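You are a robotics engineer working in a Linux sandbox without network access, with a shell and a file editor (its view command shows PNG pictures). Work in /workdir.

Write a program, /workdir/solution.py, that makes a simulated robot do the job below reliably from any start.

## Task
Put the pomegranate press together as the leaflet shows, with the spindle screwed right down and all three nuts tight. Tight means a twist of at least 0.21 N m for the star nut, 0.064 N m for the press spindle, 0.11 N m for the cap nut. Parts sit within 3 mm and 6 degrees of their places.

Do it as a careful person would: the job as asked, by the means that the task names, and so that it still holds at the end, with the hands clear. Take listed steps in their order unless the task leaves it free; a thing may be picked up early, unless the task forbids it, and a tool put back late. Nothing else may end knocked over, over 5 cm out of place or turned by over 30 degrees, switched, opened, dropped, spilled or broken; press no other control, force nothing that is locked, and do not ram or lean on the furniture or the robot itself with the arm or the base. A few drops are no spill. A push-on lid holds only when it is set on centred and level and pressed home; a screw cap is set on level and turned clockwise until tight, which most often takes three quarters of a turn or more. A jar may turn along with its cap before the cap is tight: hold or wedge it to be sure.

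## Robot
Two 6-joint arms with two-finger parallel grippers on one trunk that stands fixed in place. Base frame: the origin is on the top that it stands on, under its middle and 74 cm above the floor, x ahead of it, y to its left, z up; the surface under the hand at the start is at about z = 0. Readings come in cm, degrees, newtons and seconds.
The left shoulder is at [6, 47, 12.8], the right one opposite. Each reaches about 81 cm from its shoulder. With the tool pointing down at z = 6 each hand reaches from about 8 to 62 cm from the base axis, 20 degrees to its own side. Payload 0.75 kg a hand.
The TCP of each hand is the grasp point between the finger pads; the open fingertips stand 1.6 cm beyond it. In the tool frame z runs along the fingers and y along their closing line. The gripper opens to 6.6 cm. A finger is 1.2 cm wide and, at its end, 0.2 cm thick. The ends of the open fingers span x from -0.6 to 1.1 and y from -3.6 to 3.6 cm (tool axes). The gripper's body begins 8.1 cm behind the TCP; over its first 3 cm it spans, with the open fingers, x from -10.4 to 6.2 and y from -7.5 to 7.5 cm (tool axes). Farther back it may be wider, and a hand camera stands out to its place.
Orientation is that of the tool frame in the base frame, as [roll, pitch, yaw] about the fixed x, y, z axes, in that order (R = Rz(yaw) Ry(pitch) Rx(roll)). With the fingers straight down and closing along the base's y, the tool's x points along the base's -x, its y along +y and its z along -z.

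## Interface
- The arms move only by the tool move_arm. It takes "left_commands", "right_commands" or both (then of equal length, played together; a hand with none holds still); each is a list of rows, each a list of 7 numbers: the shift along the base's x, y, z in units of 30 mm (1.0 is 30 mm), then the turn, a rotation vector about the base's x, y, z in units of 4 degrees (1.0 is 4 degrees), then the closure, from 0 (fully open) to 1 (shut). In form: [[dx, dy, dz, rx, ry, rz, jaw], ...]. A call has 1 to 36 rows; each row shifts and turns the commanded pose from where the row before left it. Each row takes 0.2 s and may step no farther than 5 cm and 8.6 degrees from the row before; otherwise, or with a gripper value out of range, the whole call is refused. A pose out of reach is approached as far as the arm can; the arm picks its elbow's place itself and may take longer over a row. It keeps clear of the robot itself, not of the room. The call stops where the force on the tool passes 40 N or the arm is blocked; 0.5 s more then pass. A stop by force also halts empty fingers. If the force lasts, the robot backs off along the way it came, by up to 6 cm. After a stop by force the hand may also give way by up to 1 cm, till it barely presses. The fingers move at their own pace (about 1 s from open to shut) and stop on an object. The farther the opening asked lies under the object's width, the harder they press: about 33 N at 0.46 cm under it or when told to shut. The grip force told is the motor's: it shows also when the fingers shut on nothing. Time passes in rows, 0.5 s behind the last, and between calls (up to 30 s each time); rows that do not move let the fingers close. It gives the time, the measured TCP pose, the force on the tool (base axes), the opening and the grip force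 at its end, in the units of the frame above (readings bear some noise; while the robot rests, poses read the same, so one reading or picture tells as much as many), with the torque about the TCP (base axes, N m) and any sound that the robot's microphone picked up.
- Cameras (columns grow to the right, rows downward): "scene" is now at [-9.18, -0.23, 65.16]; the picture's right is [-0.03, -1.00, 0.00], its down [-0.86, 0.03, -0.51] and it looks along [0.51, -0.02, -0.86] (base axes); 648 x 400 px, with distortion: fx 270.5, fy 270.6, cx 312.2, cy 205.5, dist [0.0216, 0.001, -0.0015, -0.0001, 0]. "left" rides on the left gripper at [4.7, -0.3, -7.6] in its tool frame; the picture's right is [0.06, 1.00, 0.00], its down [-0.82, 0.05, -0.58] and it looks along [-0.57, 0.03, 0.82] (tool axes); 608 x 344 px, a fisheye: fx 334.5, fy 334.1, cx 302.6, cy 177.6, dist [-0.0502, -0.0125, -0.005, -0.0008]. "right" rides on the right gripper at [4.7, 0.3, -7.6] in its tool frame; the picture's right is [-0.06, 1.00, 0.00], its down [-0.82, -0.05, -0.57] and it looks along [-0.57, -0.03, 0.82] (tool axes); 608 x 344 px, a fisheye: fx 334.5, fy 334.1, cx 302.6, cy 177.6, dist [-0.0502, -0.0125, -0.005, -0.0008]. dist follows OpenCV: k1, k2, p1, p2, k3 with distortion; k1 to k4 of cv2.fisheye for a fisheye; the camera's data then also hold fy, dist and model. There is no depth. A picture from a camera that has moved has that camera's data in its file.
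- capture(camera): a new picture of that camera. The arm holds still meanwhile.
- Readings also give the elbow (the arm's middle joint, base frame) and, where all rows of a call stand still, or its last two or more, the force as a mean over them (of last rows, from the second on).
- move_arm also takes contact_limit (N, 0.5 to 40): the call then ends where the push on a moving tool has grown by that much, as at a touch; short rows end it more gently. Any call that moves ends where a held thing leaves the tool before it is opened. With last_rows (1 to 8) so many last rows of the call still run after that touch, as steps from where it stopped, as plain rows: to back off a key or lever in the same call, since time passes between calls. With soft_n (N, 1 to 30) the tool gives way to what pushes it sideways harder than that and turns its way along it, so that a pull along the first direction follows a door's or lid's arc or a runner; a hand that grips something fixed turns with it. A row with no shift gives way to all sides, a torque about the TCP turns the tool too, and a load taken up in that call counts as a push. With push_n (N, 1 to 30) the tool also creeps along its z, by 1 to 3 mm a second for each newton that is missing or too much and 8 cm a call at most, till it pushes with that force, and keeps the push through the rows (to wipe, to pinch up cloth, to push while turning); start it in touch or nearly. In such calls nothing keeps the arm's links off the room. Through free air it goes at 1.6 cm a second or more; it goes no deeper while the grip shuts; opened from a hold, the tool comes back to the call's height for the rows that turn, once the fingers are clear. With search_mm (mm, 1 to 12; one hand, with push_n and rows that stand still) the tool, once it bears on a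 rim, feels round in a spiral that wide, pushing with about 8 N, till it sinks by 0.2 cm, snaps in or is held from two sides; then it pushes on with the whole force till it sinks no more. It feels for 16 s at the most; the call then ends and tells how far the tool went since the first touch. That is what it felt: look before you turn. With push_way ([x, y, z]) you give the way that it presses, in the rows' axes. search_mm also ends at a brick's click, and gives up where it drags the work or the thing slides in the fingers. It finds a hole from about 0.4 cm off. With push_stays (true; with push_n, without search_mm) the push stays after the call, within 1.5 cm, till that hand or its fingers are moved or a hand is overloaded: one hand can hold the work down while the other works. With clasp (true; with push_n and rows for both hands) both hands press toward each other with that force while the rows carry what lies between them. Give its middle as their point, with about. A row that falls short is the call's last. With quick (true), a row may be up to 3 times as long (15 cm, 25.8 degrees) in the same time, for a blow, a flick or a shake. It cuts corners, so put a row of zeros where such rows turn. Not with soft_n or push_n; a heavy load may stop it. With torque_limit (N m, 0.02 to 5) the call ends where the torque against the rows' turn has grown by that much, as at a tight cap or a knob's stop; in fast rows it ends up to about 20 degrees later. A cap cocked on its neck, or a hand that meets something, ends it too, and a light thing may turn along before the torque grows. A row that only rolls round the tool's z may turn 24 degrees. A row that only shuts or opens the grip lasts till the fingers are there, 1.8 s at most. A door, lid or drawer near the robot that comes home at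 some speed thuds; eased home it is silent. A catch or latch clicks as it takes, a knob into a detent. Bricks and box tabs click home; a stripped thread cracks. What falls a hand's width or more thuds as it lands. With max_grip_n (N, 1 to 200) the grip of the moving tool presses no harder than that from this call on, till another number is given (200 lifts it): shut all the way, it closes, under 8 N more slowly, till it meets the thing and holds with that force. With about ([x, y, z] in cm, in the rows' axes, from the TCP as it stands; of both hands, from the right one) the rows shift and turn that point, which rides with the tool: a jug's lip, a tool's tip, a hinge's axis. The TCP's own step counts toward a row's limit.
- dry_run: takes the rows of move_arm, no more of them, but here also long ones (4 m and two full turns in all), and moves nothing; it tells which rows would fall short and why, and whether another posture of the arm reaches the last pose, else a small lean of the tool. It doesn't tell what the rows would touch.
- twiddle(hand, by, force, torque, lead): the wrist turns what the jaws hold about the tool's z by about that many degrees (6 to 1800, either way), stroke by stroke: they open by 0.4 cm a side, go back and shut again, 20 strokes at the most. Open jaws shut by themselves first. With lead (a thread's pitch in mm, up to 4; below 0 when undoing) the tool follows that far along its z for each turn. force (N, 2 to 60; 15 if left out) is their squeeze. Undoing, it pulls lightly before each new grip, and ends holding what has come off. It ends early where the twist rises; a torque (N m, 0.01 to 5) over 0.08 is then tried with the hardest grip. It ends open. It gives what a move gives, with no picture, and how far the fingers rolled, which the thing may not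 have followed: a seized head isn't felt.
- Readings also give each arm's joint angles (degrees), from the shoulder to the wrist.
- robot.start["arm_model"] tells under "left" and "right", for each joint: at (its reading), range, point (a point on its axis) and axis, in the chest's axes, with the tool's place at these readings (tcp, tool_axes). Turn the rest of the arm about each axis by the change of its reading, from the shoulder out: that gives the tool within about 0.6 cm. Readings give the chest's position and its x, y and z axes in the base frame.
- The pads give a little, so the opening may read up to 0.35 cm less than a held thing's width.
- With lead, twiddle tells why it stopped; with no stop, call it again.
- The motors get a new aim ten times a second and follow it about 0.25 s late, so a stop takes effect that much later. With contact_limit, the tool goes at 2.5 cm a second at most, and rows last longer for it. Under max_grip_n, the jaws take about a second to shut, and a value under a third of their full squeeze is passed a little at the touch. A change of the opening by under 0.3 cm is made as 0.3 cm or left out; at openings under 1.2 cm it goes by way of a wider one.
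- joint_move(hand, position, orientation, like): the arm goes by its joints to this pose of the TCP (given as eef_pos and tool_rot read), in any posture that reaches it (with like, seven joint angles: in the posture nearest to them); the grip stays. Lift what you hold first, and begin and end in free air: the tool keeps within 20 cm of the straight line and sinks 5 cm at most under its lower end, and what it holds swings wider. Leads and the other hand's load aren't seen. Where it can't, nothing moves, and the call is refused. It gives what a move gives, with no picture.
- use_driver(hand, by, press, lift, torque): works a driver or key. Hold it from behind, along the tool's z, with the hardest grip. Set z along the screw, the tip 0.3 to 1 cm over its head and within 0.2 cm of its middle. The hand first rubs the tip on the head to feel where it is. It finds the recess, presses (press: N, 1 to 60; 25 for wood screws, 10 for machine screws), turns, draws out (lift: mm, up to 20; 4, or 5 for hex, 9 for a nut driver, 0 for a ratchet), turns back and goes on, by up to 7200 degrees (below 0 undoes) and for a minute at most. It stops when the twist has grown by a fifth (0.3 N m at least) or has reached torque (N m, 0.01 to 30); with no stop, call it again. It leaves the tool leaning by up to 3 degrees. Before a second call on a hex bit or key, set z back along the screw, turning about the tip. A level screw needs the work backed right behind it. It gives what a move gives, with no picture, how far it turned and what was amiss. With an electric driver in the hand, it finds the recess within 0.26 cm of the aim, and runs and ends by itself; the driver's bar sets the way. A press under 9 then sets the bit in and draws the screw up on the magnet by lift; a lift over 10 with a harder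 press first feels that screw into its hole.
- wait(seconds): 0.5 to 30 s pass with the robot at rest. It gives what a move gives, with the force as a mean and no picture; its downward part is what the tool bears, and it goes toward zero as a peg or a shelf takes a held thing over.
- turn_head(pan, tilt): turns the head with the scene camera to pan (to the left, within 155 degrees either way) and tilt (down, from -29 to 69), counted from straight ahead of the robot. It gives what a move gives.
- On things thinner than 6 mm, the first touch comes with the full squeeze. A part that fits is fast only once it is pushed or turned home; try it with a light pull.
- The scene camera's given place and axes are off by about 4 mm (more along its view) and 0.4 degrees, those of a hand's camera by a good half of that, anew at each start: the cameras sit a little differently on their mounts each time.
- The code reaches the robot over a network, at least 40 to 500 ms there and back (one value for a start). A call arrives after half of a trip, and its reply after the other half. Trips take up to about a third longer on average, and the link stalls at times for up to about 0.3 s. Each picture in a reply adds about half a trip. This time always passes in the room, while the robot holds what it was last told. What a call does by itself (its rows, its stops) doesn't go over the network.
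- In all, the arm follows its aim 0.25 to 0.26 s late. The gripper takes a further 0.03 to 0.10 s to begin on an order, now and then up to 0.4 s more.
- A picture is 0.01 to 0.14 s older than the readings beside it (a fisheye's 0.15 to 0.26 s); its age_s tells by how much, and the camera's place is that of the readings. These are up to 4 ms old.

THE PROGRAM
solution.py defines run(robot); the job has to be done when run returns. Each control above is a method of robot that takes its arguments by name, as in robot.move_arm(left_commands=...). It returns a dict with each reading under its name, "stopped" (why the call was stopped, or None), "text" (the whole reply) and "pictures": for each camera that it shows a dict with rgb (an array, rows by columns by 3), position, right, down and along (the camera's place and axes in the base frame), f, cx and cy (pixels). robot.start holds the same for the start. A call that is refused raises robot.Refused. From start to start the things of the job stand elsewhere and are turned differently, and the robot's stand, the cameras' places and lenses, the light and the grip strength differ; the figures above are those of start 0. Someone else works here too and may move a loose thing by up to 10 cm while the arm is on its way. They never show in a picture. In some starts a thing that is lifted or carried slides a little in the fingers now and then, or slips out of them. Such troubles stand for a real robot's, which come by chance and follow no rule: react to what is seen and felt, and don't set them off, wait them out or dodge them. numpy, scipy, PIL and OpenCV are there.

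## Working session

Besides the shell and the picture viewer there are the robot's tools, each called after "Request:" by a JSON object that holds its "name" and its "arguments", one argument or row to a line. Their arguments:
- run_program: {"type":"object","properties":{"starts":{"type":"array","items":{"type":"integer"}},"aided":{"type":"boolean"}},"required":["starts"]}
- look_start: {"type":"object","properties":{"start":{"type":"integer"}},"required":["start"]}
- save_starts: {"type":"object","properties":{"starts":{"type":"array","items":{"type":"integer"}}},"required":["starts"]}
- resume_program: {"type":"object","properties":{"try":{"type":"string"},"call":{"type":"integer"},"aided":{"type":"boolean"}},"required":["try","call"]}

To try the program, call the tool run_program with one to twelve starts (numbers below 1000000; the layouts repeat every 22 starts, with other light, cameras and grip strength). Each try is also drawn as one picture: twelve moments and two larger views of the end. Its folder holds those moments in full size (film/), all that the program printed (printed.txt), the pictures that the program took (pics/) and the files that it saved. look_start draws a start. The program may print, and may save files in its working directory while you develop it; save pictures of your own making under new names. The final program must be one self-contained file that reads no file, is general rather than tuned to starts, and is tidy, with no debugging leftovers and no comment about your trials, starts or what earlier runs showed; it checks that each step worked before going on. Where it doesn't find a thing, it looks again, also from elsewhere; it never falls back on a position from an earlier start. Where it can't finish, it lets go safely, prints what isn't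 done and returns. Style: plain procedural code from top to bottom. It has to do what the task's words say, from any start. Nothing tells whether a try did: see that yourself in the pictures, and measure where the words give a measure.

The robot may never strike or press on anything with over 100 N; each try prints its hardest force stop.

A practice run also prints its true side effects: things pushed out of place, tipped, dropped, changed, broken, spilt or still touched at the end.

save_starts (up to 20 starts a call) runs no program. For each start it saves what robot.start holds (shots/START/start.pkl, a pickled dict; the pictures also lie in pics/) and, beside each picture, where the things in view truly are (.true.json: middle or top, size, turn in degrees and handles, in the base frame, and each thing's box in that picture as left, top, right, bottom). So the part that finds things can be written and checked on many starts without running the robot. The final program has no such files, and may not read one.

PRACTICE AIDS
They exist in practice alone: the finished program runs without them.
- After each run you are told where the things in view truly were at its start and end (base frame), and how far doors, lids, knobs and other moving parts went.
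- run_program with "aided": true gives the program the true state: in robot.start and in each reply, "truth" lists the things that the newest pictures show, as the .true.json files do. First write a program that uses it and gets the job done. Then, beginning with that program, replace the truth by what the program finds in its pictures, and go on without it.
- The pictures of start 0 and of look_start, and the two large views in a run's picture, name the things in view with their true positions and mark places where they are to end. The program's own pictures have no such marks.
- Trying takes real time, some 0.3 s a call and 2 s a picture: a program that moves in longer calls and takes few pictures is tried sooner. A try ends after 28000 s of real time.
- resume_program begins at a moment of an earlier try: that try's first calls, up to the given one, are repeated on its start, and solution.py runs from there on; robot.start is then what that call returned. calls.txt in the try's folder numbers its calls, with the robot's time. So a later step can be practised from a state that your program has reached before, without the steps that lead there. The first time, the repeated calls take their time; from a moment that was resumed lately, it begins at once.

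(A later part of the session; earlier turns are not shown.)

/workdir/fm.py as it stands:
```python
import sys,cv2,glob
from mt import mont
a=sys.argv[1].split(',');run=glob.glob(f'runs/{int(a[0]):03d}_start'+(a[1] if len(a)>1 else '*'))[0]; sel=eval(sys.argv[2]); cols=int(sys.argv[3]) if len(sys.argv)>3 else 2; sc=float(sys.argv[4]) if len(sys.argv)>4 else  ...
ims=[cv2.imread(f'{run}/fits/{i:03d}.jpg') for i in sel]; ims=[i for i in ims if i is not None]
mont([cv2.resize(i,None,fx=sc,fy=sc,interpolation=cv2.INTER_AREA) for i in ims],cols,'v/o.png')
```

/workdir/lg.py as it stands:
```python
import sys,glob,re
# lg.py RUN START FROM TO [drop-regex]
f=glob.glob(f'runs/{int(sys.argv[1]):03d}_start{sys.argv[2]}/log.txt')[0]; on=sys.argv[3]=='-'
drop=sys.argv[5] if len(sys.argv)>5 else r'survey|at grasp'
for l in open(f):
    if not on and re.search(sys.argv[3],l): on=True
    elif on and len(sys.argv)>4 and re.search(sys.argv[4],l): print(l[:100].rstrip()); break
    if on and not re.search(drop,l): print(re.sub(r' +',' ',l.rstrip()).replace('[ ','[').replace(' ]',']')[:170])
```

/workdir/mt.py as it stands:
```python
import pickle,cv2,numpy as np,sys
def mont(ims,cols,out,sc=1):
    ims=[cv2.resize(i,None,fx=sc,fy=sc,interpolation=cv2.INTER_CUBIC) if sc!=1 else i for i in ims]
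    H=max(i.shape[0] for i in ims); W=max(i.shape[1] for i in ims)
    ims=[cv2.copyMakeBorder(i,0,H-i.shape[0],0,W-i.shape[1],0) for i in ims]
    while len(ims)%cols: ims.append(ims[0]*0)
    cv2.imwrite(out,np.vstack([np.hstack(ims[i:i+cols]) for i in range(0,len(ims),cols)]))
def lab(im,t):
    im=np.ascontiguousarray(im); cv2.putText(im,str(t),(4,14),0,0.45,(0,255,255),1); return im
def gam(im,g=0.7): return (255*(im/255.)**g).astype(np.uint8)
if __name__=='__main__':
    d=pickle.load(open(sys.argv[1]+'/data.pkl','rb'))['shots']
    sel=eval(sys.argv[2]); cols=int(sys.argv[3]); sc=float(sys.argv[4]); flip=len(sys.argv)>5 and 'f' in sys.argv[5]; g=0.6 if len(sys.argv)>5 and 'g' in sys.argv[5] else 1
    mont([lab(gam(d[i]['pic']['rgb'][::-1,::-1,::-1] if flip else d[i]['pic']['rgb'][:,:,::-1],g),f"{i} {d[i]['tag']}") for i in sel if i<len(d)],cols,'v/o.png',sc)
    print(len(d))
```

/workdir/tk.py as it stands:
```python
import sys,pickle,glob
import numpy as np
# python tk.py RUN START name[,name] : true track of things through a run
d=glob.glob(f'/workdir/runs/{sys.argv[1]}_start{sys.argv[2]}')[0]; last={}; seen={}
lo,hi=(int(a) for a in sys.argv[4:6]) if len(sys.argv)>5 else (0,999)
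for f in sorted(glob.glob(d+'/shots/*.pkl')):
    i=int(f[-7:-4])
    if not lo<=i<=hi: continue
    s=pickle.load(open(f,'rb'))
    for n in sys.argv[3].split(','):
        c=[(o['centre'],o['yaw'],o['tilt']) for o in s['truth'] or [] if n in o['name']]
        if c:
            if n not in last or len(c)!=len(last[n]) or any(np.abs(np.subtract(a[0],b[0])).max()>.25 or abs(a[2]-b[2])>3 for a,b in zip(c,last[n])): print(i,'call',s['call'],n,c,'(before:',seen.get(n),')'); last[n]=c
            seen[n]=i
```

```bash
cd /workdir; python tk.py 027 110 pan,base 36 45; python fm.py 027,110 '[39,40,41,42]' 2 0.6; python lg.py 027 129 '== catcher' '== pan' | cut -c1-170 | head -8;  python lg.py 027 114 'ready' 'zzz' | grep -B6 -A3 'straight move' | cut -c1-170
```

```text
36 call 126 pan [([37.5, 13.5, 0.8], 110.0, 0)] (before: None )
36 call 126 base [([27.1, -10.0, 9.5], -90.0, 0)] (before: None )
37 call 133 pan [([12.3, 19.5, 5.3], -176.0, 1)] (before: 36 )
38 call 144 pan [([12.5, 19.8, 0.8], -179.0, 0)] (before: 37 )
41 call 156 pan [([28.7, -9.8, 20.7], -87.0, 6)] (before: 40 )
42 call 158 pan [([25.6, -20.6, 20.6], -87.0, 11)] (before: 41 )
42 call 158 base [([27.3, -18.3, 10.4], -111.0, 8)] (before: 41 )
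43 call 161 pan [([8.7, -19.9, 2.5], -3.0, 16)] (before: 42 )
43 call 161 base [([28.8, -18.0, 9.5], -121.0, 0)] (before: 42 )
44 call 171 pan [([9.4, -19.7, 0.8], -1.0, 0)] (before: 43 )
44 call 171 base [([29.0, -19.7, 9.5], -112.0, 0)] (before: 43 )
== catcher call 107 shot 27 t=260.6
 grasp -9
 calibrated left [0.91 3.94 1.13 0.88 1.28] [-0.01 -0.05 -0.52 -2.63 -0.2 -4.28 0.71 0.13 0.09 -0.23 -0.42 0.12]
 handover left -0.29 (0.24, array([16., 6.]))
Trouble: the pan can't be taken.
 grasp -9
 handover left 1.67 (0.24, array([13. , 1.5]))
 look 0.36 0.84 [0.23 -1.2 -0.06] -1
 gap 1.48 24.7
 line up 0.35 0.41 [0.49 -0.01 1.31 0. -0.03 -0.01]
 est-true (mid) [-0.04 -0.03 0.01] tilt 0.2 0.0 yaw
 down 0.8 0.13 0.78 [-0.03 -0.02] [-6.8, -7.2, -4.6]
 level 0.27 0.3 [-0.01 0.17 -0.01 25.17 0.16 -0.03]
 line up 0.24 0.41 [0.53 -0.01 1.42 -0.17 -25.2 -0.05]
Trouble: a straight move is out of reach.
 line up 0.36 0.43 [0.32 0. 1.69 -0.01 2.26 -0.08]
 est-true (mid) [0.22 -0.06 -0.36] tilt 0.2 7.0 yaw
 down 0.8 0.13 1.14 [0.01 -0.06] [-5.7, -8.2, -2.9]
```

View /workdir/v/o.png

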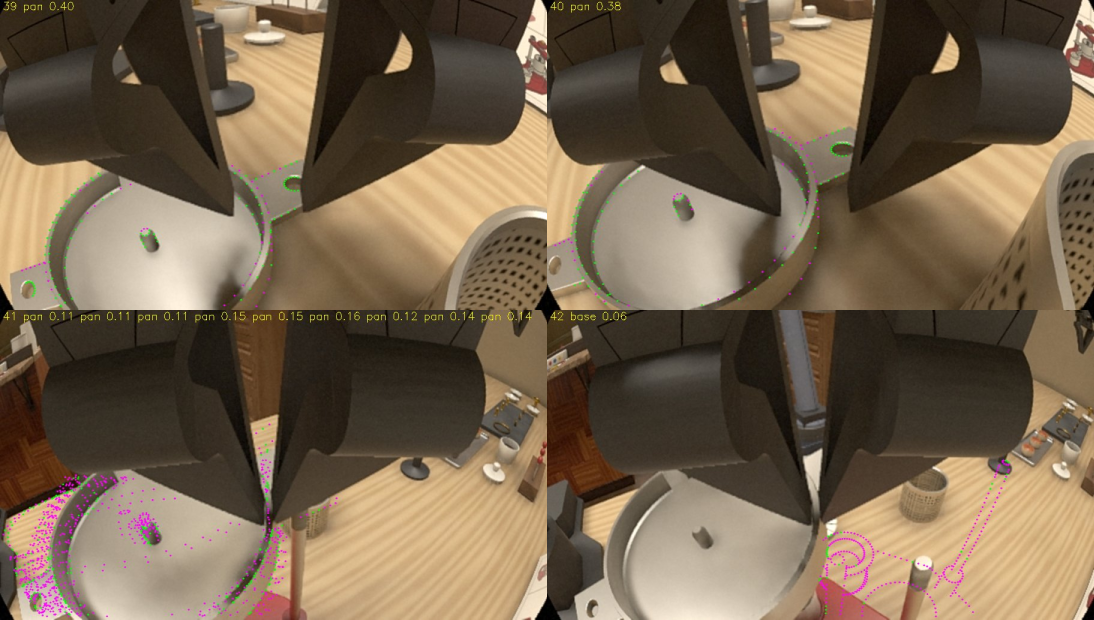

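```bash
cd /workdir; ls; wc -l src/*; cat build.py; cat ed.py
```

```text
both.sh
build.py
dv.py
e1.py
e2.py
e3.py
e4.py
e5.py
e6.py
ed.py
fits
fm.py
ghost.py
lg.py
lu.sh
lu0.py
lu1.py
lu2.py
m1.py
m2.py
m3.py
mont.py
mt.py
mv.py
old
pics
plot.py
q1.py
q2.py
q3.py
q4.py
q5.py
q6.py
q7.py
rp.py
runs
shots
solution.py
sp0.py
sp1.py
sp2.py
sp3.py
sp4.py
sp5.py
sp6.py
sp7.py
src
st.py
stack.py
start0
t1.py
t2.py
t3.py
t4.py
t5.py
t6.py
t7.py
t_base.py
t_err.py
t_err2.py
t_fing.py
t_lag.py
t_p1.py
t_p2.py
t_parts.py
t_plan.py
tk.py
top.py
tr.py
v
z1.py
z10.py
z11.py
z12.py
z2.py
z3.py
z4.py
z5.py
z6.py
z7.py
z8.py
z9.py
      0 src/__pycache__
    148 src/a_geo.py
    117 src/b_solid.py
     66 src/c_arm.py
    154 src/d_fit.py
    166 src/e_parts.py
    157 src/f_room.py
    220 src/g_move.py
    161 src/h_look.py
    422 src/i_find.py
    191 src/j_take.py
    341 src/k_put.py
    137 src/l_move.py
    160 src/m_run.py
     89 src/x_bot.py
     93 src/x_cal.py
     12 src/x_cam.py
     46 src/x_dev.py
     33 src/x_kin.py
     92 src/x_tail.py
     33 src/x_view.py
   2838 total
import sys,re,glob
def body(final):
    out=[]
    for f in sorted(glob.glob('/workdir/src/[a-w]_*.py')):
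        s=open(f).read()
        s=re.sub(r'^from [a-z]_\w+ import \*\n','',s,flags=re.M)
        if 'a_geo' not in f: s=re.sub(r'^from scipy.*\n','',s,flags=re.M)
        if final: s=re.sub(r'^.*#DBG\n','',s,flags=re.M)
        out.append(s.strip('\n'))
    return '\n\n\n'.join(out)+'\n'
if __name__=='__main__':
    if sys.argv[1]=='final': s=body(True)
    else: s=body(False)+'\n'+open('/workdir/src/x_tail.py').read()+'\n'+(open(sys.argv[1]).read() if sys.argv[1]!='dev' else '')
    open('/workdir/solution.py','w').write(s); compile(s,'solution.py','exec')
def edit(f,*pairs):
    if '.' not in f: f=f'/workdir/src/{f}.py'
    s=open(f).read()
    for a,b in pairs:
        assert a in s,a
        s=s.replace(a,b)
    open(f,'w').write(s)wc: src/__pycache__: Is a directory
```

```bash
cd /workdir; cat src/k_put.py
```

```text
from j_take import *
# ---------------------------------------------------------------- putting parts on

GOOD_MATCH, POOR_MATCH = 0.3, 0.15
WITH_PLAY = ("cup", "catcher", "disc", "basket", "plunger")


def measure_held(job, arm, view, radius):
    """Fits the held part to a picture. It may sit as before, have slid a little or have swung between the pads."""
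    hold, start = arm.load.parent, arm.load.parent.T
    match, doubt = agreement(view, [arm.load], []), 0.95 if radius > 0.5 else 0.75
    found = [(match, match, start)]
    tries = [((0.1, 0.05, 0.1, 0.5, 0.4, 2), radius, 0, doubt), ((0.2, 0.1, 0.2, 1.5, 3, 3), radius, 0, 0.85 * doubt)]
    tries += [((0.4, 0.1, 0.4, 3, 3, 3), 1.0, swing, 0.62) for swing in (0, -7, 7, -15, 15, -25, 25)]
    for sigma, reach, swing, weight in tries:
        if len(found) > 2 and best_of(found)[1] > GOOD_MATCH:
            break
        hold.prior = hold.T = start @ nod(swing)
        hold.sigma = np.array(sigma)
        match = search(view, hold, [arm.load], [], reach, (-4, 0, 4) if is_keyed(arm.load) else (0,))
        found.append((match * weight, match, hold.T))
    _, match, hold.T = best_of(found)
    hold.sigma = np.zeros(6)
    return match


def aim_view(view, thing):
    """For a part with one guide, the edges near that guide count most."""
    view.focus = None if thing is None or is_keyed(thing) else apply(thing.holder.T, (*thing.seat[:2], thing.spec.entry))


def measure_base(job, arm, view, radius):
    """Fits the base, with the parts on it, to a picture. Where it fits badly, it may have been pushed aside."""
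    base, found = job.things["base"], []
    start = flat(*base.T[:2, 3], 0, yaw_of(base.T))
    tries = [(radius, (0,), 0.5, 1)] if radius < 0.3 else [(radius, range(-6, 7, 3), 3, 1), (3.0, range(-18, 19, 3), 6, 0.85)]
    aim_view(view, arm.load)
    for reach, turns, turn, weight in tries:
        parts = [frame(part.T, (*[0.12 if part.kind in WITH_PLAY else 0.05] * 2, 0.05, 0, 0, 0.5 * is_keyed(part)), base, part.shape)
                 for part in with_parts(job, base)[1:]]
        base.prior = base.T = start
        base.sigma = np.array([reach, reach, 0.12, 0.25, 0.25, turn])
        match = search(view, base, [base] + parts, [arm.load] if arm.load else [], reach, turns)
        found.append((match * weight * (weight == 1 or match > GOOD_MATCH), match, base.T))
        if match > GOOD_MATCH or tilt_of(world(view.camera)) < 125:
            break
    _, match, base.T = best_of(found)
    base.sigma, view.focus = np.zeros(6), None
    return match


def lined_up(arm):
    """The tool's pose that has the held part on its seat, with the least turn from how it is now."""
    thing = arm.load
    return thing.holder.T @ flat(*thing.seat, turn_on_seat(thing)) @ inv(in_hand(arm))


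def height_over(arm, T):
    """How far the held part is above the place that it has with the tool at T."""
    return -miss(arm, T, in_hand(arm)[:3, 3])[2]


def wiggle(job, arm, start, end, radius, twist=0.0):
    """Goes from one pose to another close by while the wrist swings the held part round in a rosette."""
    point, t = in_hand(arm)[:3, 3], np.linspace(0, 1, 32 if radius < 0.2 else 64)
    swing, angle = radius * np.sin(np.pi * t) ** 0.7, 0.74 * np.arange(len(t))
    offsets = np.c_[swing * np.cos(angle), swing * np.sin(angle), twist * np.sin(4 * np.pi * t)]
    J = np.array([-miss(arm, hand_pose(arm), point, arm.q + 0.1 * np.eye(6)[j])[[0, 1, 5]] for j in (3, 4, 5)]).T / 0.1
    path = arm.q + np.linspace(fine_step(arm, start, point), fine_step(arm, end, point), len(t))
    path[:, 3:] += np.clip(np.linalg.solve(J, offsets.T).T, -20, 20)
    follow(job, arm, list(path), free=False)


def lower(job, arm, T, height, first_radius=0.0):
    """Takes the held part down to a height over its place, feeling round where it catches. False if it stays caught."""
    for radius in (first_radius, 0.22, 0.33, 0.45):
        if radius:
            twist = 7 * radius * (arm.load.kind in ("pan", "bar", "grip"))
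            wiggle(job, arm, raised(T, height_over(arm, T) - 0.05), raised(T, height), radius, twist)
        else:
            slide(job, arm, raised(T, height), 0.4, free=False)
        print('   down', round(height, 2), radius, round(height_over(arm, T), 2), miss(arm, T, in_hand(arm)[:3, 3])[:2], job.reply[arm.side + '_force'])  #DBG
        if height_over(arm, T) < max(height, -0.05) + (0.33 if 0 < radius < 0.2 else 0.45):
            return True
    return False


def carry_over(job, arm, wrist=None):
    """Brings the held part over its seat, if asked with the wrist's roll near some angle."""
    thing = arm.load
    choices = [(score - (0 if wrist is None else abs(motor_angles(arm, T)[5] - wrist) / 60), T)
               for score, T in seat_choices(job, arm, thing, inv(in_hand(arm))) if score > -0.2]
    room = surroundings(job, arm)
    for _, T in sorted(choices, key=lambda choice: -choice[0])[:6]:
        if plan(arm, room, raised(T, thing.depth + HOVER), 0.9):
            return travel(job, arm, raised(T, thing.depth + HOVER))
    raise Trouble(f"the {thing.name} can't be brought to its place")


def look_past_load(job, arm, view):
    """A picture from a little aside, where more of the base and its parts show beside the held part."""
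    here, room = hand_pose(arm), surroundings(job, arm)
    bodies = [job.things["bar"]] * 3 * job.things["bar"].done + with_parts(job, arm.load.holder)
    choices = []
    for shift in lattice((-12, 12), (-12, 12), (-6 * (arm.load.kind == "spindle"), 0), 3):
        if ease(arm, room, [shifted(here, shift)]) > 1.8:
            moved = [frame(shifted(world(body), -shift), shape=body.shape) for body in bodies if body.kind not in WITH_PLAY]
            shown = sum(len(visible_edges(view, body, [arm.load]).index) for body in moved)
            choices.append((np.log(shown + 20) - 0.025 * norm(shift), shifted(here, shift)))
    if choices:
        approach(job, arm, best_of(choices)[1])
    return hand_view(job, arm)


def line_up(job, arm):
    """Brings the held part just over its guide. Gives the tool's pose with the part on its seat."""
    thing = arm.load
    hides_base = thing.kind in ("pan", "bar", "spindle")
    view = hand_view(job, arm)
    held = measure_held(job, arm, view, 0.7)
    base = measure_base(job, arm, look_past_load(job, arm, view) if hides_base else view, 0.8)
    print('  line up', round(held, 2), round(base, 2), as_six(thing.parent.T))  #DBG
    if held < 0.12 or base < 0.2:
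        raise Trouble(f"the {thing.name} or its place is not seen as it should be")
    if hides_base or norm(miss(arm, lined_up(arm))[:2]) > 1:
        approach(job, arm, raised(lined_up(arm), thing.depth + HOVER))
    slide(job, arm, raised(lined_up(arm), thing.depth + 0.6), 0.5)
    view = hand_view(job, arm)
    thing.held_match = measure_held(job, arm, view, 0.25)
    if not is_keyed(thing):
        measure_base(job, arm, view, 0.25)
    debug_truth(job, arm)  #DBG
    T = lined_up(arm)
    settle(job, arm, raised(T, thing.depth + 0.3), in_hand(arm)[:3, 3])
    return T


def stages(thing, down_to):
    """Heights over the seat by which the part is lowered, each with the swing that eases it past an edge there."""
    last, steps = down_to - 0.3, [(thing.depth - 0.7, 0.13)]
    if thing.spec.entry == ROD_TOP:
        steps += [(THREAD_END + 0.3 - thing.seat[2], 0), (THREAD_END - 0.6 - thing.seat[2], 0.16)]
    steps += [(height, 0) for height in np.arange(steps[-1][0] - 1.6, last + 0.5, -1.6)]
    steps = [step for step in steps if step[0] > last + 0.05]
    return steps + [(last, 0 if steps else 0.13)]


def stays_put(job, arm, height):
    """A part that has missed its guide tips or slides between the pads instead of going down."""
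    thing, before = arm.load, in_hand(arm)
    match = measure_held(job, arm, hand_view(job, arm), 0.5)
    moved = inv(before) @ in_hand(arm)
    print('   level', round(match, 2), round(thing.held_match, 2), as_six(moved))  #DBG
    level = tilt_of(moved) < (4 if is_keyed(thing) else 9)
    return level and match > 0.55 * thing.held_match and height_over(arm, lined_up(arm)) < height + 0.55


def enter(job, arm, down_to):
    """Threads the held part onto its guide and lowers it to this height over its seat. Gives the seated pose."""
    thing = arm.load
    first, *others = stages(thing, down_to)
    for _ in range(4):
        T = line_up(job, arm)
        entered = lower(job, arm, T, *first) and (not is_keyed(thing) or stays_put(job, arm, first[0]))
        entered = entered and all(lower(job, arm, T, *stage) for stage in others)
        if entered and (not thing.spec.slack or stays_put(job, arm, down_to - 0.3)):
            return T
        rise(job, arm, thing.depth + HOVER - height_over(arm, T))
    raise Trouble(f"the {thing.name} does not go into its place")


def centre_on_seat(job, arm, T):
    """Holds a part that has play on its seat just over the middle of that play."""
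    point = in_hand(arm)[:3, 3]
    slide(job, arm, raised(T, min(height_over(arm, T), 0.3) + 0.2))
    view = hand_view(job, arm)
    measure_held(job, arm, view, 0.25)
    measure_base(job, arm, view, 0.25)
    debug_truth(job, arm)  #DBG
    goal = shifted(T, (apply(lined_up(arm), point) - apply(T, point)) * (1, 1, 0))
    settle(job, arm, raised(goal, height_over(arm, T)), point, 0.04)
    print('   centred', miss(arm, goal, point), (goal - T)[:2, 3])  #DBG


def twist_of(job, arm):
    """The torque against turning clockwise."""
    return -float(np.dot(job.reply[arm.side + "_ft_torque"], hand_pose(arm)[:3, 2]))


def find_square(job, arm):
    """Lowers the grip onto the spindle's square and turns it there till it drops over it."""
    T = enter(job, arm, 1.5)
    slide(job, arm, raised(T, 0.6), 0.4, free=False)
    top = max(height_over(arm, T), 1.15)
    for _ in range(27):
        if height_over(arm, T) < top - 0.3 or twist_of(job, arm) > 0.16:
            break
        before, T = T, T @ in_hand(arm) @ spin(-7) @ inv(in_hand(arm))
        wiggle(job, arm, raised(before, top - 0.6), raised(T, top - 0.7), 0.11)
        print('   keying', round(top, 2), round(height_over(arm, T), 2), round(miss(arm, T)[5], 1), round(twist_of(job, arm), 2))  #DBG
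    if not lower(job, arm, lined_up(arm) @ spin(-1), -0.3):
        raise Trouble("the grip does not go over the square")
    return T


def put_on(job, arm):
    """Puts the held part on the base and lets go of it."""
    thing = arm.load
    if thing.kind == "grip":
        carry_over(job, arm, wrist=-60)
        T = find_square(job, arm)
    else:
        carry_over(job, arm)
        T = enter(job, arm, thing.spec.slack)
    if thing.kind in WITH_PLAY:
        centre_on_seat(job, arm, T)
    else:
        relax(job, arm)
    put_on_seat(thing)
    arm.load = None
    set_gap(job, arm, thing.spec.opening - 0.6)
    rise(job, arm, 3)


def measure_seated(job, arm, thing):
    """Fits the base and a part on it to a new picture. Gives the part's match and its pose on the base."""
    view, found = hand_view(job, arm), []
    thing.parent = None
    if measure_base(job, arm, view, 0.4) > POOR_MATCH:
        for height in (0, 0.6, 1.2):
            body = frame(raised(flat(*thing.seat, yaw_of(thing.T)), height), parent=thing.holder, shape=thing.shape)
            body.name = thing.name  #DBG
            body.sigma = np.array([0.1, 0.1, 0.4, 1, 1, 0 if thing.kind in ROUND else 10])
            others = [other for other in with_parts(job, thing.holder) if other is not thing]
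            match = search(view, body, [body], others, 0.4, ANY_TURN.get(thing.kind, (0,)))
            found.append((match * (1 if height <= thing.spec.slack else 0.8), body.T))
    thing.parent = thing.holder
    print('  seated', *[f'{m:.2f}@{T[2, 3] - thing.seat[2]:.2f}' for m, T in found], best_of(found + [(0, thing.T)])[1][:2, 3] - thing.seat[:2], truly(job, thing))  #DBG
    return best_of(found + [(0, thing.T)])


def check_seated(job, arm, thing):
    """Makes sure, if need be from several sides, that the part is on its seat. If it is not, it counts as loose again."""
    looks, turn = [], yaw_of(thing.T)
    for side in (None, 0, 70, -70):
        if side is not None:
            middle = middle_of(thing.shape, world(thing))
            bring_camera(job, arm, middle, 18, tool_pose(middle, bearing(middle - SHOULDER[arm.side]) + side))
        match, T = measure_seated(job, arm, thing)
        height = T[2, 3] - thing.seat[2]
        in_place = -0.6 < height < thing.spec.slack + 0.55 and tilt_of(T) < 4
        in_place &= norm(T[:2, 3] - thing.seat[:2]) < 0.45 and not (is_keyed(thing) and abs(wrap(yaw_of(T) - turn)) > 5)
        looks.append((match, T))
        if in_place and match > (POOR_MATCH if thing.kind == "plunger" else 0.23):
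            thing.T = flat(*thing.seat, turn if is_keyed(thing) else yaw_of(T))
            thing.T = raised(thing.T, max(height, 0) * (thing.kind in THREADS))
            return
    match, T = best_of(looks)
    thing.T, thing.parent, thing.seen = thing.holder.T @ T, None, match > 0.22
    thing.measured = thing.seen
    raise Trouble(f"the {thing.name} is not on its seat")


# ---------------------------------------------------------------- screwing

STROKE = 150.0
THREADS = {"star": Record(tight=0.21, height=1.85), "spindle": Record(tight=0.064, height=5.8),
           "cap": Record(tight=0.11, height=2.0)}


def upright_over(arm, thing, xy):
    """The tool's pose for turning a screwed part whose axis is at xy on the base."""
    point = (*xy, thing.seat[2] + THREADS[thing.kind].height)
    poses = [thing.holder.T @ tool_pose(point, azimuth) for azimuth in (90, -90)]
    poses = [(-abs(q[5]), T) for T in poses for q in [motor_angles(arm, T)] if within_limits(q)]
    if not poses:
        raise Trouble(f"the {thing.name} is out of reach")
    return best_of(poses)[1]


def straddle(job, arm, thing):
    """Puts the open fingers round a screwed part, with the wrist's axis on the part's."""
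    set_gap(job, arm, thing.spec.width + 1.5)
    approach(job, arm, raised(upright_over(arm, thing, thing.seat[:2]), 3.5))
    if not arm.aim_known:
        regain_aim(job, arm)
    for height in (1.0, 0.0):
        match, T = measure_seated(job, arm, thing)
        trusted = match > 0.2 and norm(T[:2, 3] - thing.seat[:2]) < 0.35
        goal = raised(upright_over(arm, thing, T[:2, 3] if trusted else thing.seat[:2]), height)
        slide(job, arm, goal, 0.5)
        settle(job, arm, goal, (0, 0, 0.7), 0.05 + 0.1 * height)
    relax(job, arm)


def run_down(job, arm, thing):
    """Turns the part in long strokes till it meets its seat. The light grip slips there before the base can turn."""
    spec = thing.spec
    for _ in range(11):
        roll(job, arm, -STROKE - arm.q[5])
        close_on(job, arm, thing, spec, 15 / spec.width)
        free = roll(job, arm, STROKE - arm.q[5], torque_limit=0.06)
        print('   stroke', round(arm.q[5]), arm.gap, round(twist_of(job, arm), 2), job.reply[arm.side + '_force'], job.reply[arm.side + '_finger_force'])  #DBG
        set_gap(job, arm, spec.width + 1.1)
        if not free:
            break


def tighten(job, arm, thing, wanted):
    """Turns on in small steps with a hard grip, bearing down so that the base stays put. Gives the twist reached."""
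    close_on(job, arm, thing, thing.spec, 200)
    follow(job, arm, [motor_angles(arm, raised(hand_pose(arm), -0.5))], free=False)
    twists, reached = [0.0, 0.0], 0.0
    for step in range(16):
        roll(job, arm, 3)
        twists.append(twist_of(job, arm))
        reached = max(reached, np.mean(twists[-3:]))
        if reached >= wanted or (step > 8 and reached < 0.08):
            break
    print('   tighten', round(reached, 2), np.array(twists[2:]), arm.gap, job.reply[arm.side + '_force'], job.reply[arm.side + '_finger_force'])  #DBG
    relax(job, arm)
    set_gap(job, arm, thing.spec.width + 1.5)
    return reached


def screw_down(job, arm, thing):
    """Screws a part that rests on its thread right down. The twist aimed at allows for the wrist's own friction."""
    tight, twist, snug = THREADS[thing.kind].tight, 0.0, False
    for _ in range(10):
        straddle(job, arm, thing)
        if snug:
            twist = tighten(job, arm, thing, tight + 0.1)
        else:
            run_down(job, arm, thing)
        rise(job, arm, 3.5)
        snug = not snug or twist > 0.1
        if twist > tight + 0.075:
            thing.T = flat(*thing.seat, yaw_of(thing.T))
            measure_seated(job, arm, thing)  #DBG
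            return
    raise Trouble(f"the {thing.name} does not get tight")
```

```bash
cd /workdir; cat src/g_move.py
```

```text
from f_room import *
# ---------------------------------------------------------------- moving the arms

FULL_GAP = 6.6
JOINT_PLAY = np.array([0.1, 1.0, 0.4, 0.13, 0.18, 0.16])
BEARS_WEIGHT = np.array([0, 1, 1, 0, 0, 0])
MISS_WEIGHTS = np.array([1, 1, 0.3, 0.02, 0.02, 0.1])


class Trouble(Exception):
    """A step did not work; the job goes on by trying it afresh."""


def new_arm(start, side):
    T = read_pose(start, side)
    told = inv(T) @ camera_pose(start["pictures"][side])
    return Record(side=side, q=inverse(side, T), aim=T, aim_known=False, jaw=0.0, gap=start[side + "_finger_gap"],
                  errors=np.zeros(12), told_mount=told, mount=told, calibrated=False, sag=np.array([0, 0.8, 0.3, 0, 0, 0]),
                  play=JOINT_PLAY.copy(), load=None, load_gap=0.0, hand=frame(T))


def is_keyed(thing):
    return thing.kind in ("pan", "bar")


def turn_on_seat(thing):
    turn = yaw_of(inv(thing.holder.T) @ world(thing))
    return round(turn / thing.spec.turn) * thing.spec.turn if is_keyed(thing) else turn


def put_on_seat(thing):
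    thing.T, thing.parent = raised(flat(*thing.seat, turn_on_seat(thing)), thing.spec.slack), thing.holder


def command(job, name, **arguments):
    """Calls the robot and takes over its readings."""
    try:
        job.reply = getattr(job.robot, name)(**arguments)
    except job.robot.Refused as refusal:
        raise Trouble(f"{name} was refused: {refusal}")
    for side, arm in job.arms.items():
        q = inverse(side, read_pose(job.reply, side))
        arm.q = arm.q if q is None else q
        arm.gap = job.reply[side + "_finger_gap"]
        arm.hand.T = hand_pose(arm)
    for arm in job.arms.values():
        if arm.load is not None and (arm.gap < 0.5 * arm.load_gap or "left the tool" in (job.reply["stopped"] or "")):
            raise lose_load(arm)
    return job.reply


def lose_load(arm):
    """A part that slips out over its seat is looked for there first."""
    thing, arm.load = arm.load, None
    on_base = inv(thing.holder.T) @ world(thing)
    if norm(on_base[:2, 3] - thing.seat[:2]) < 0.8:
        put_on_seat(thing)
    else:
        thing.T, thing.parent, thing.seen = flat(*world(thing)[:2, 3]), None, False
    lose_aim(arm)
    return Trouble(f"the {thing.name} slipped out of the fingers")


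def lose_aim(arm):
    """The robot has chosen its commanded pose itself; it lies near the pose that was reached."""
    arm.aim, arm.aim_known = forward(arm.side, arm.q - np.maximum(arm.sag - arm.play, 0) * BEARS_WEIGHT), False


def regain_aim(job, arm):
    """Gives the arm a known commanded pose again. Only in free air."""
    aim = forward(arm.side, np.clip(arm.q - arm.sag * BEARS_WEIGHT, JOINT_LOW, JOINT_HIGH))
    angles = Rotation.from_matrix(aim[:3, :3]).as_euler("xyz", degrees=True)
    try:
        command(job, "joint_move", hand=arm.side, position=aim[:3, 3].tolist(), orientation=angles.tolist(),
                like=job.reply[arm.side + "_joint angles"])
    except Trouble:
        return
    arm.aim, arm.aim_known, arm.sag = aim, True, arm.sag * BEARS_WEIGHT


def play(job, arm, rows, **options):
    """False if the robot stopped or fell short."""
    for k in range(0, len(rows), 36):
        reply = command(job, "move_arm", **{arm.side + "_commands": rows[k:k + 36]}, **options)
        if reply["stopped"] or "short" in reply["text"]:
            lose_aim(arm)
            return False
    return True


def send(job, arm, poses, **options):
    """Plays these commanded poses."""
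    rows = []
    for T in poses:
        shift, turn = (T - arm.aim)[:3, 3], rotvec(T @ inv(arm.aim))
        parts = int(max(norm(shift) / 4.8, norm(turn) / 8.3)) + 1
        rows += [[*map(float, np.r_[shift / 3, turn / 4] / parts), float(arm.jaw)]] * parts
        arm.aim = T
    return play(job, arm, rows, **options)


def roll(job, arm, degrees, rate=23.0, **options):
    """Turns the tool about its own axis, by so many degrees a row at the most. Above zero screws in."""
    count = int(abs(degrees) / (rate if arm.aim_known else min(rate, 8.3))) + 1
    row = [0.0, 0.0, 0.0, *map(float, arm.aim[:3, 2] * degrees / count / 4), float(arm.jaw)]
    arm.aim = arm.aim @ spin(degrees)
    return play(job, arm, [row] * count, **options)


def follow(job, arm, path, free=True, **options):
    """Drives through the motor angles, aiming beyond them by what each joint's friction holds back."""
    ways = [np.zeros(6)]
    for step in np.diff([arm.q] + path, axis=0):
        ways.append(np.clip(ways[-1] + step / 0.04, -1, 1))
    aims = [q - arm.sag + way * arm.play for q, way in zip([arm.q] + path, [ways[1], *ways[1:]])]
    aims += [aims[-1]] * 2 + [path[-1] - arm.sag] * free
    done = send(job, arm, [forward(arm.side, q) for q in aims], **options)
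    if done and free:
        surprise = (arm.q - path[-1]) * (np.abs(ways[-1]) == 1)
        arm.sag += surprise * np.maximum(0.6 * BEARS_WEIGHT, 0.1 if arm.aim_known else 0.5)
        arm.play = np.clip(arm.play - surprise * ways[-1] * (0.05 + 0.15 * BEARS_WEIGHT), 0.4 * JOINT_PLAY, 2.5 * JOINT_PLAY)
    return done


def relax(job, arm):
    """Aims at the middle of the joints' play, so that the arm neither presses nor creeps."""
    send(job, arm, [forward(arm.side, arm.q - arm.sag)])


def miss(arm, goal, point=(0, 0, 0), q=None):
    now = true_pose(arm, arm.q if q is None else q)
    return np.r_[apply(goal, point) - apply(now, point), rotvec(goal @ inv(now))]


def fine_step(arm, goal, point):
    """The turns of the shoulder and the wrist that bring a point of the tool to its place nearby.

    The friction of the waist and the elbow would throw the point sideways, so they rest."""
    fine, step = [1, 3, 4, 5], np.zeros(6)
    for _ in range(2):
        error = miss(arm, goal, point, arm.q + step)
        J = np.array([error - miss(arm, goal, point, arm.q + step + np.eye(6)[j] * 0.1) for j in fine]) / 0.1
        step[fine] += np.linalg.lstsq(J.T * MISS_WEIGHTS[:, None], error * MISS_WEIGHTS, rcond=0.02)[0]
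    return step


def settle(job, arm, goal, point=(0, 0, 0), tolerance=0.05):
    """Brings a point of the tool to its place."""
    for attempt in range(7):
        error = miss(arm, goal, point)
        if norm(error * MISS_WEIGHTS) < tolerance * max(1, 0.35 * attempt):
            return True
        if norm(error[:2]) > 0.3 or abs(error[2]) > 0.6 or norm(error[3:5]) > 0.8:
            q = motor_angles(arm, goal)
        else:
            step = fine_step(arm, goal, point)
            q = arm.q + np.clip(step, -1, 1) * (np.abs(step) > (0, 0.1, 0, 0.05, 0.05, 0.15))
        if q is None or not follow(job, arm, [q]):
            break
    return False


def slide(job, arm, goal, step=1.0, **options):
    """A straight move of the tool."""
    path = line_path(arm, hand_pose(arm), goal, step)
    if path is None:
        raise Trouble("a straight move is out of reach")
    return follow(job, arm, path, **options)


def travel(job, arm, goal, ignore=()):
    """A move through free air, round whatever is in the way."""
    for _ in range(3):
        room = surroundings(job, arm, ignore)
        drifted = not arm.aim_known or norm(arm.sag * (1 - BEARS_WEIGHT)) > 0.3
        if drifted and clearance(room, hand_pose(arm)) > 2.0:
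            regain_aim(job, arm)
        margins = (1.8, 0.9) if arm.calibrated else (3.5, 2.5)
        path = plan(arm, room, goal, margins[0]) or plan(arm, room, goal, margins[1])
        if path is None:
            break
        if follow(job, arm, path):
            return
    raise Trouble("no free way to a pose")


def approach(job, arm, goal, ignore=()):
    """A straight move where that is free, else one round what is in the way."""
    room, path = surroundings(job, arm, ignore), line_path(arm, hand_pose(arm), goal)
    if path is not None and all(clearance(room, true_pose(arm, q)) > 0.4 for q in path):
        follow(job, arm, path)
    else:
        travel(job, arm, goal, ignore)


def rise(job, arm, height):
    """Lifts the tool straight up, as far as it reaches."""
    goal = raised(hand_pose(arm), height)
    while line_path(arm, hand_pose(arm), goal) is None and miss(arm, goal)[2] > 0.5:
        goal = raised(goal, -0.3)
    for _ in range(3):
        slide(job, arm, goal, 0.6)
        if miss(arm, goal)[2] < 0.4:
            break


def park(job, arm):
    sign = np.sign(SHOULDER[arm.side][1])
    goal = tool_pose((27, 54 * sign, 27), 18 * sign)
    if norm(miss(arm, goal)[:3]) > 3:
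        travel(job, arm, goal)


def set_gap(job, arm, gap, force=200):
    arm.jaw = float(np.clip(1 - gap / FULL_GAP, 0, 1))
    for _ in range(4):
        before = arm.gap
        send(job, arm, [arm.aim] * 2, max_grip_n=force)
        if abs(arm.gap - gap) < 0.12 or abs(arm.gap - before) < 0.03:
            break
```

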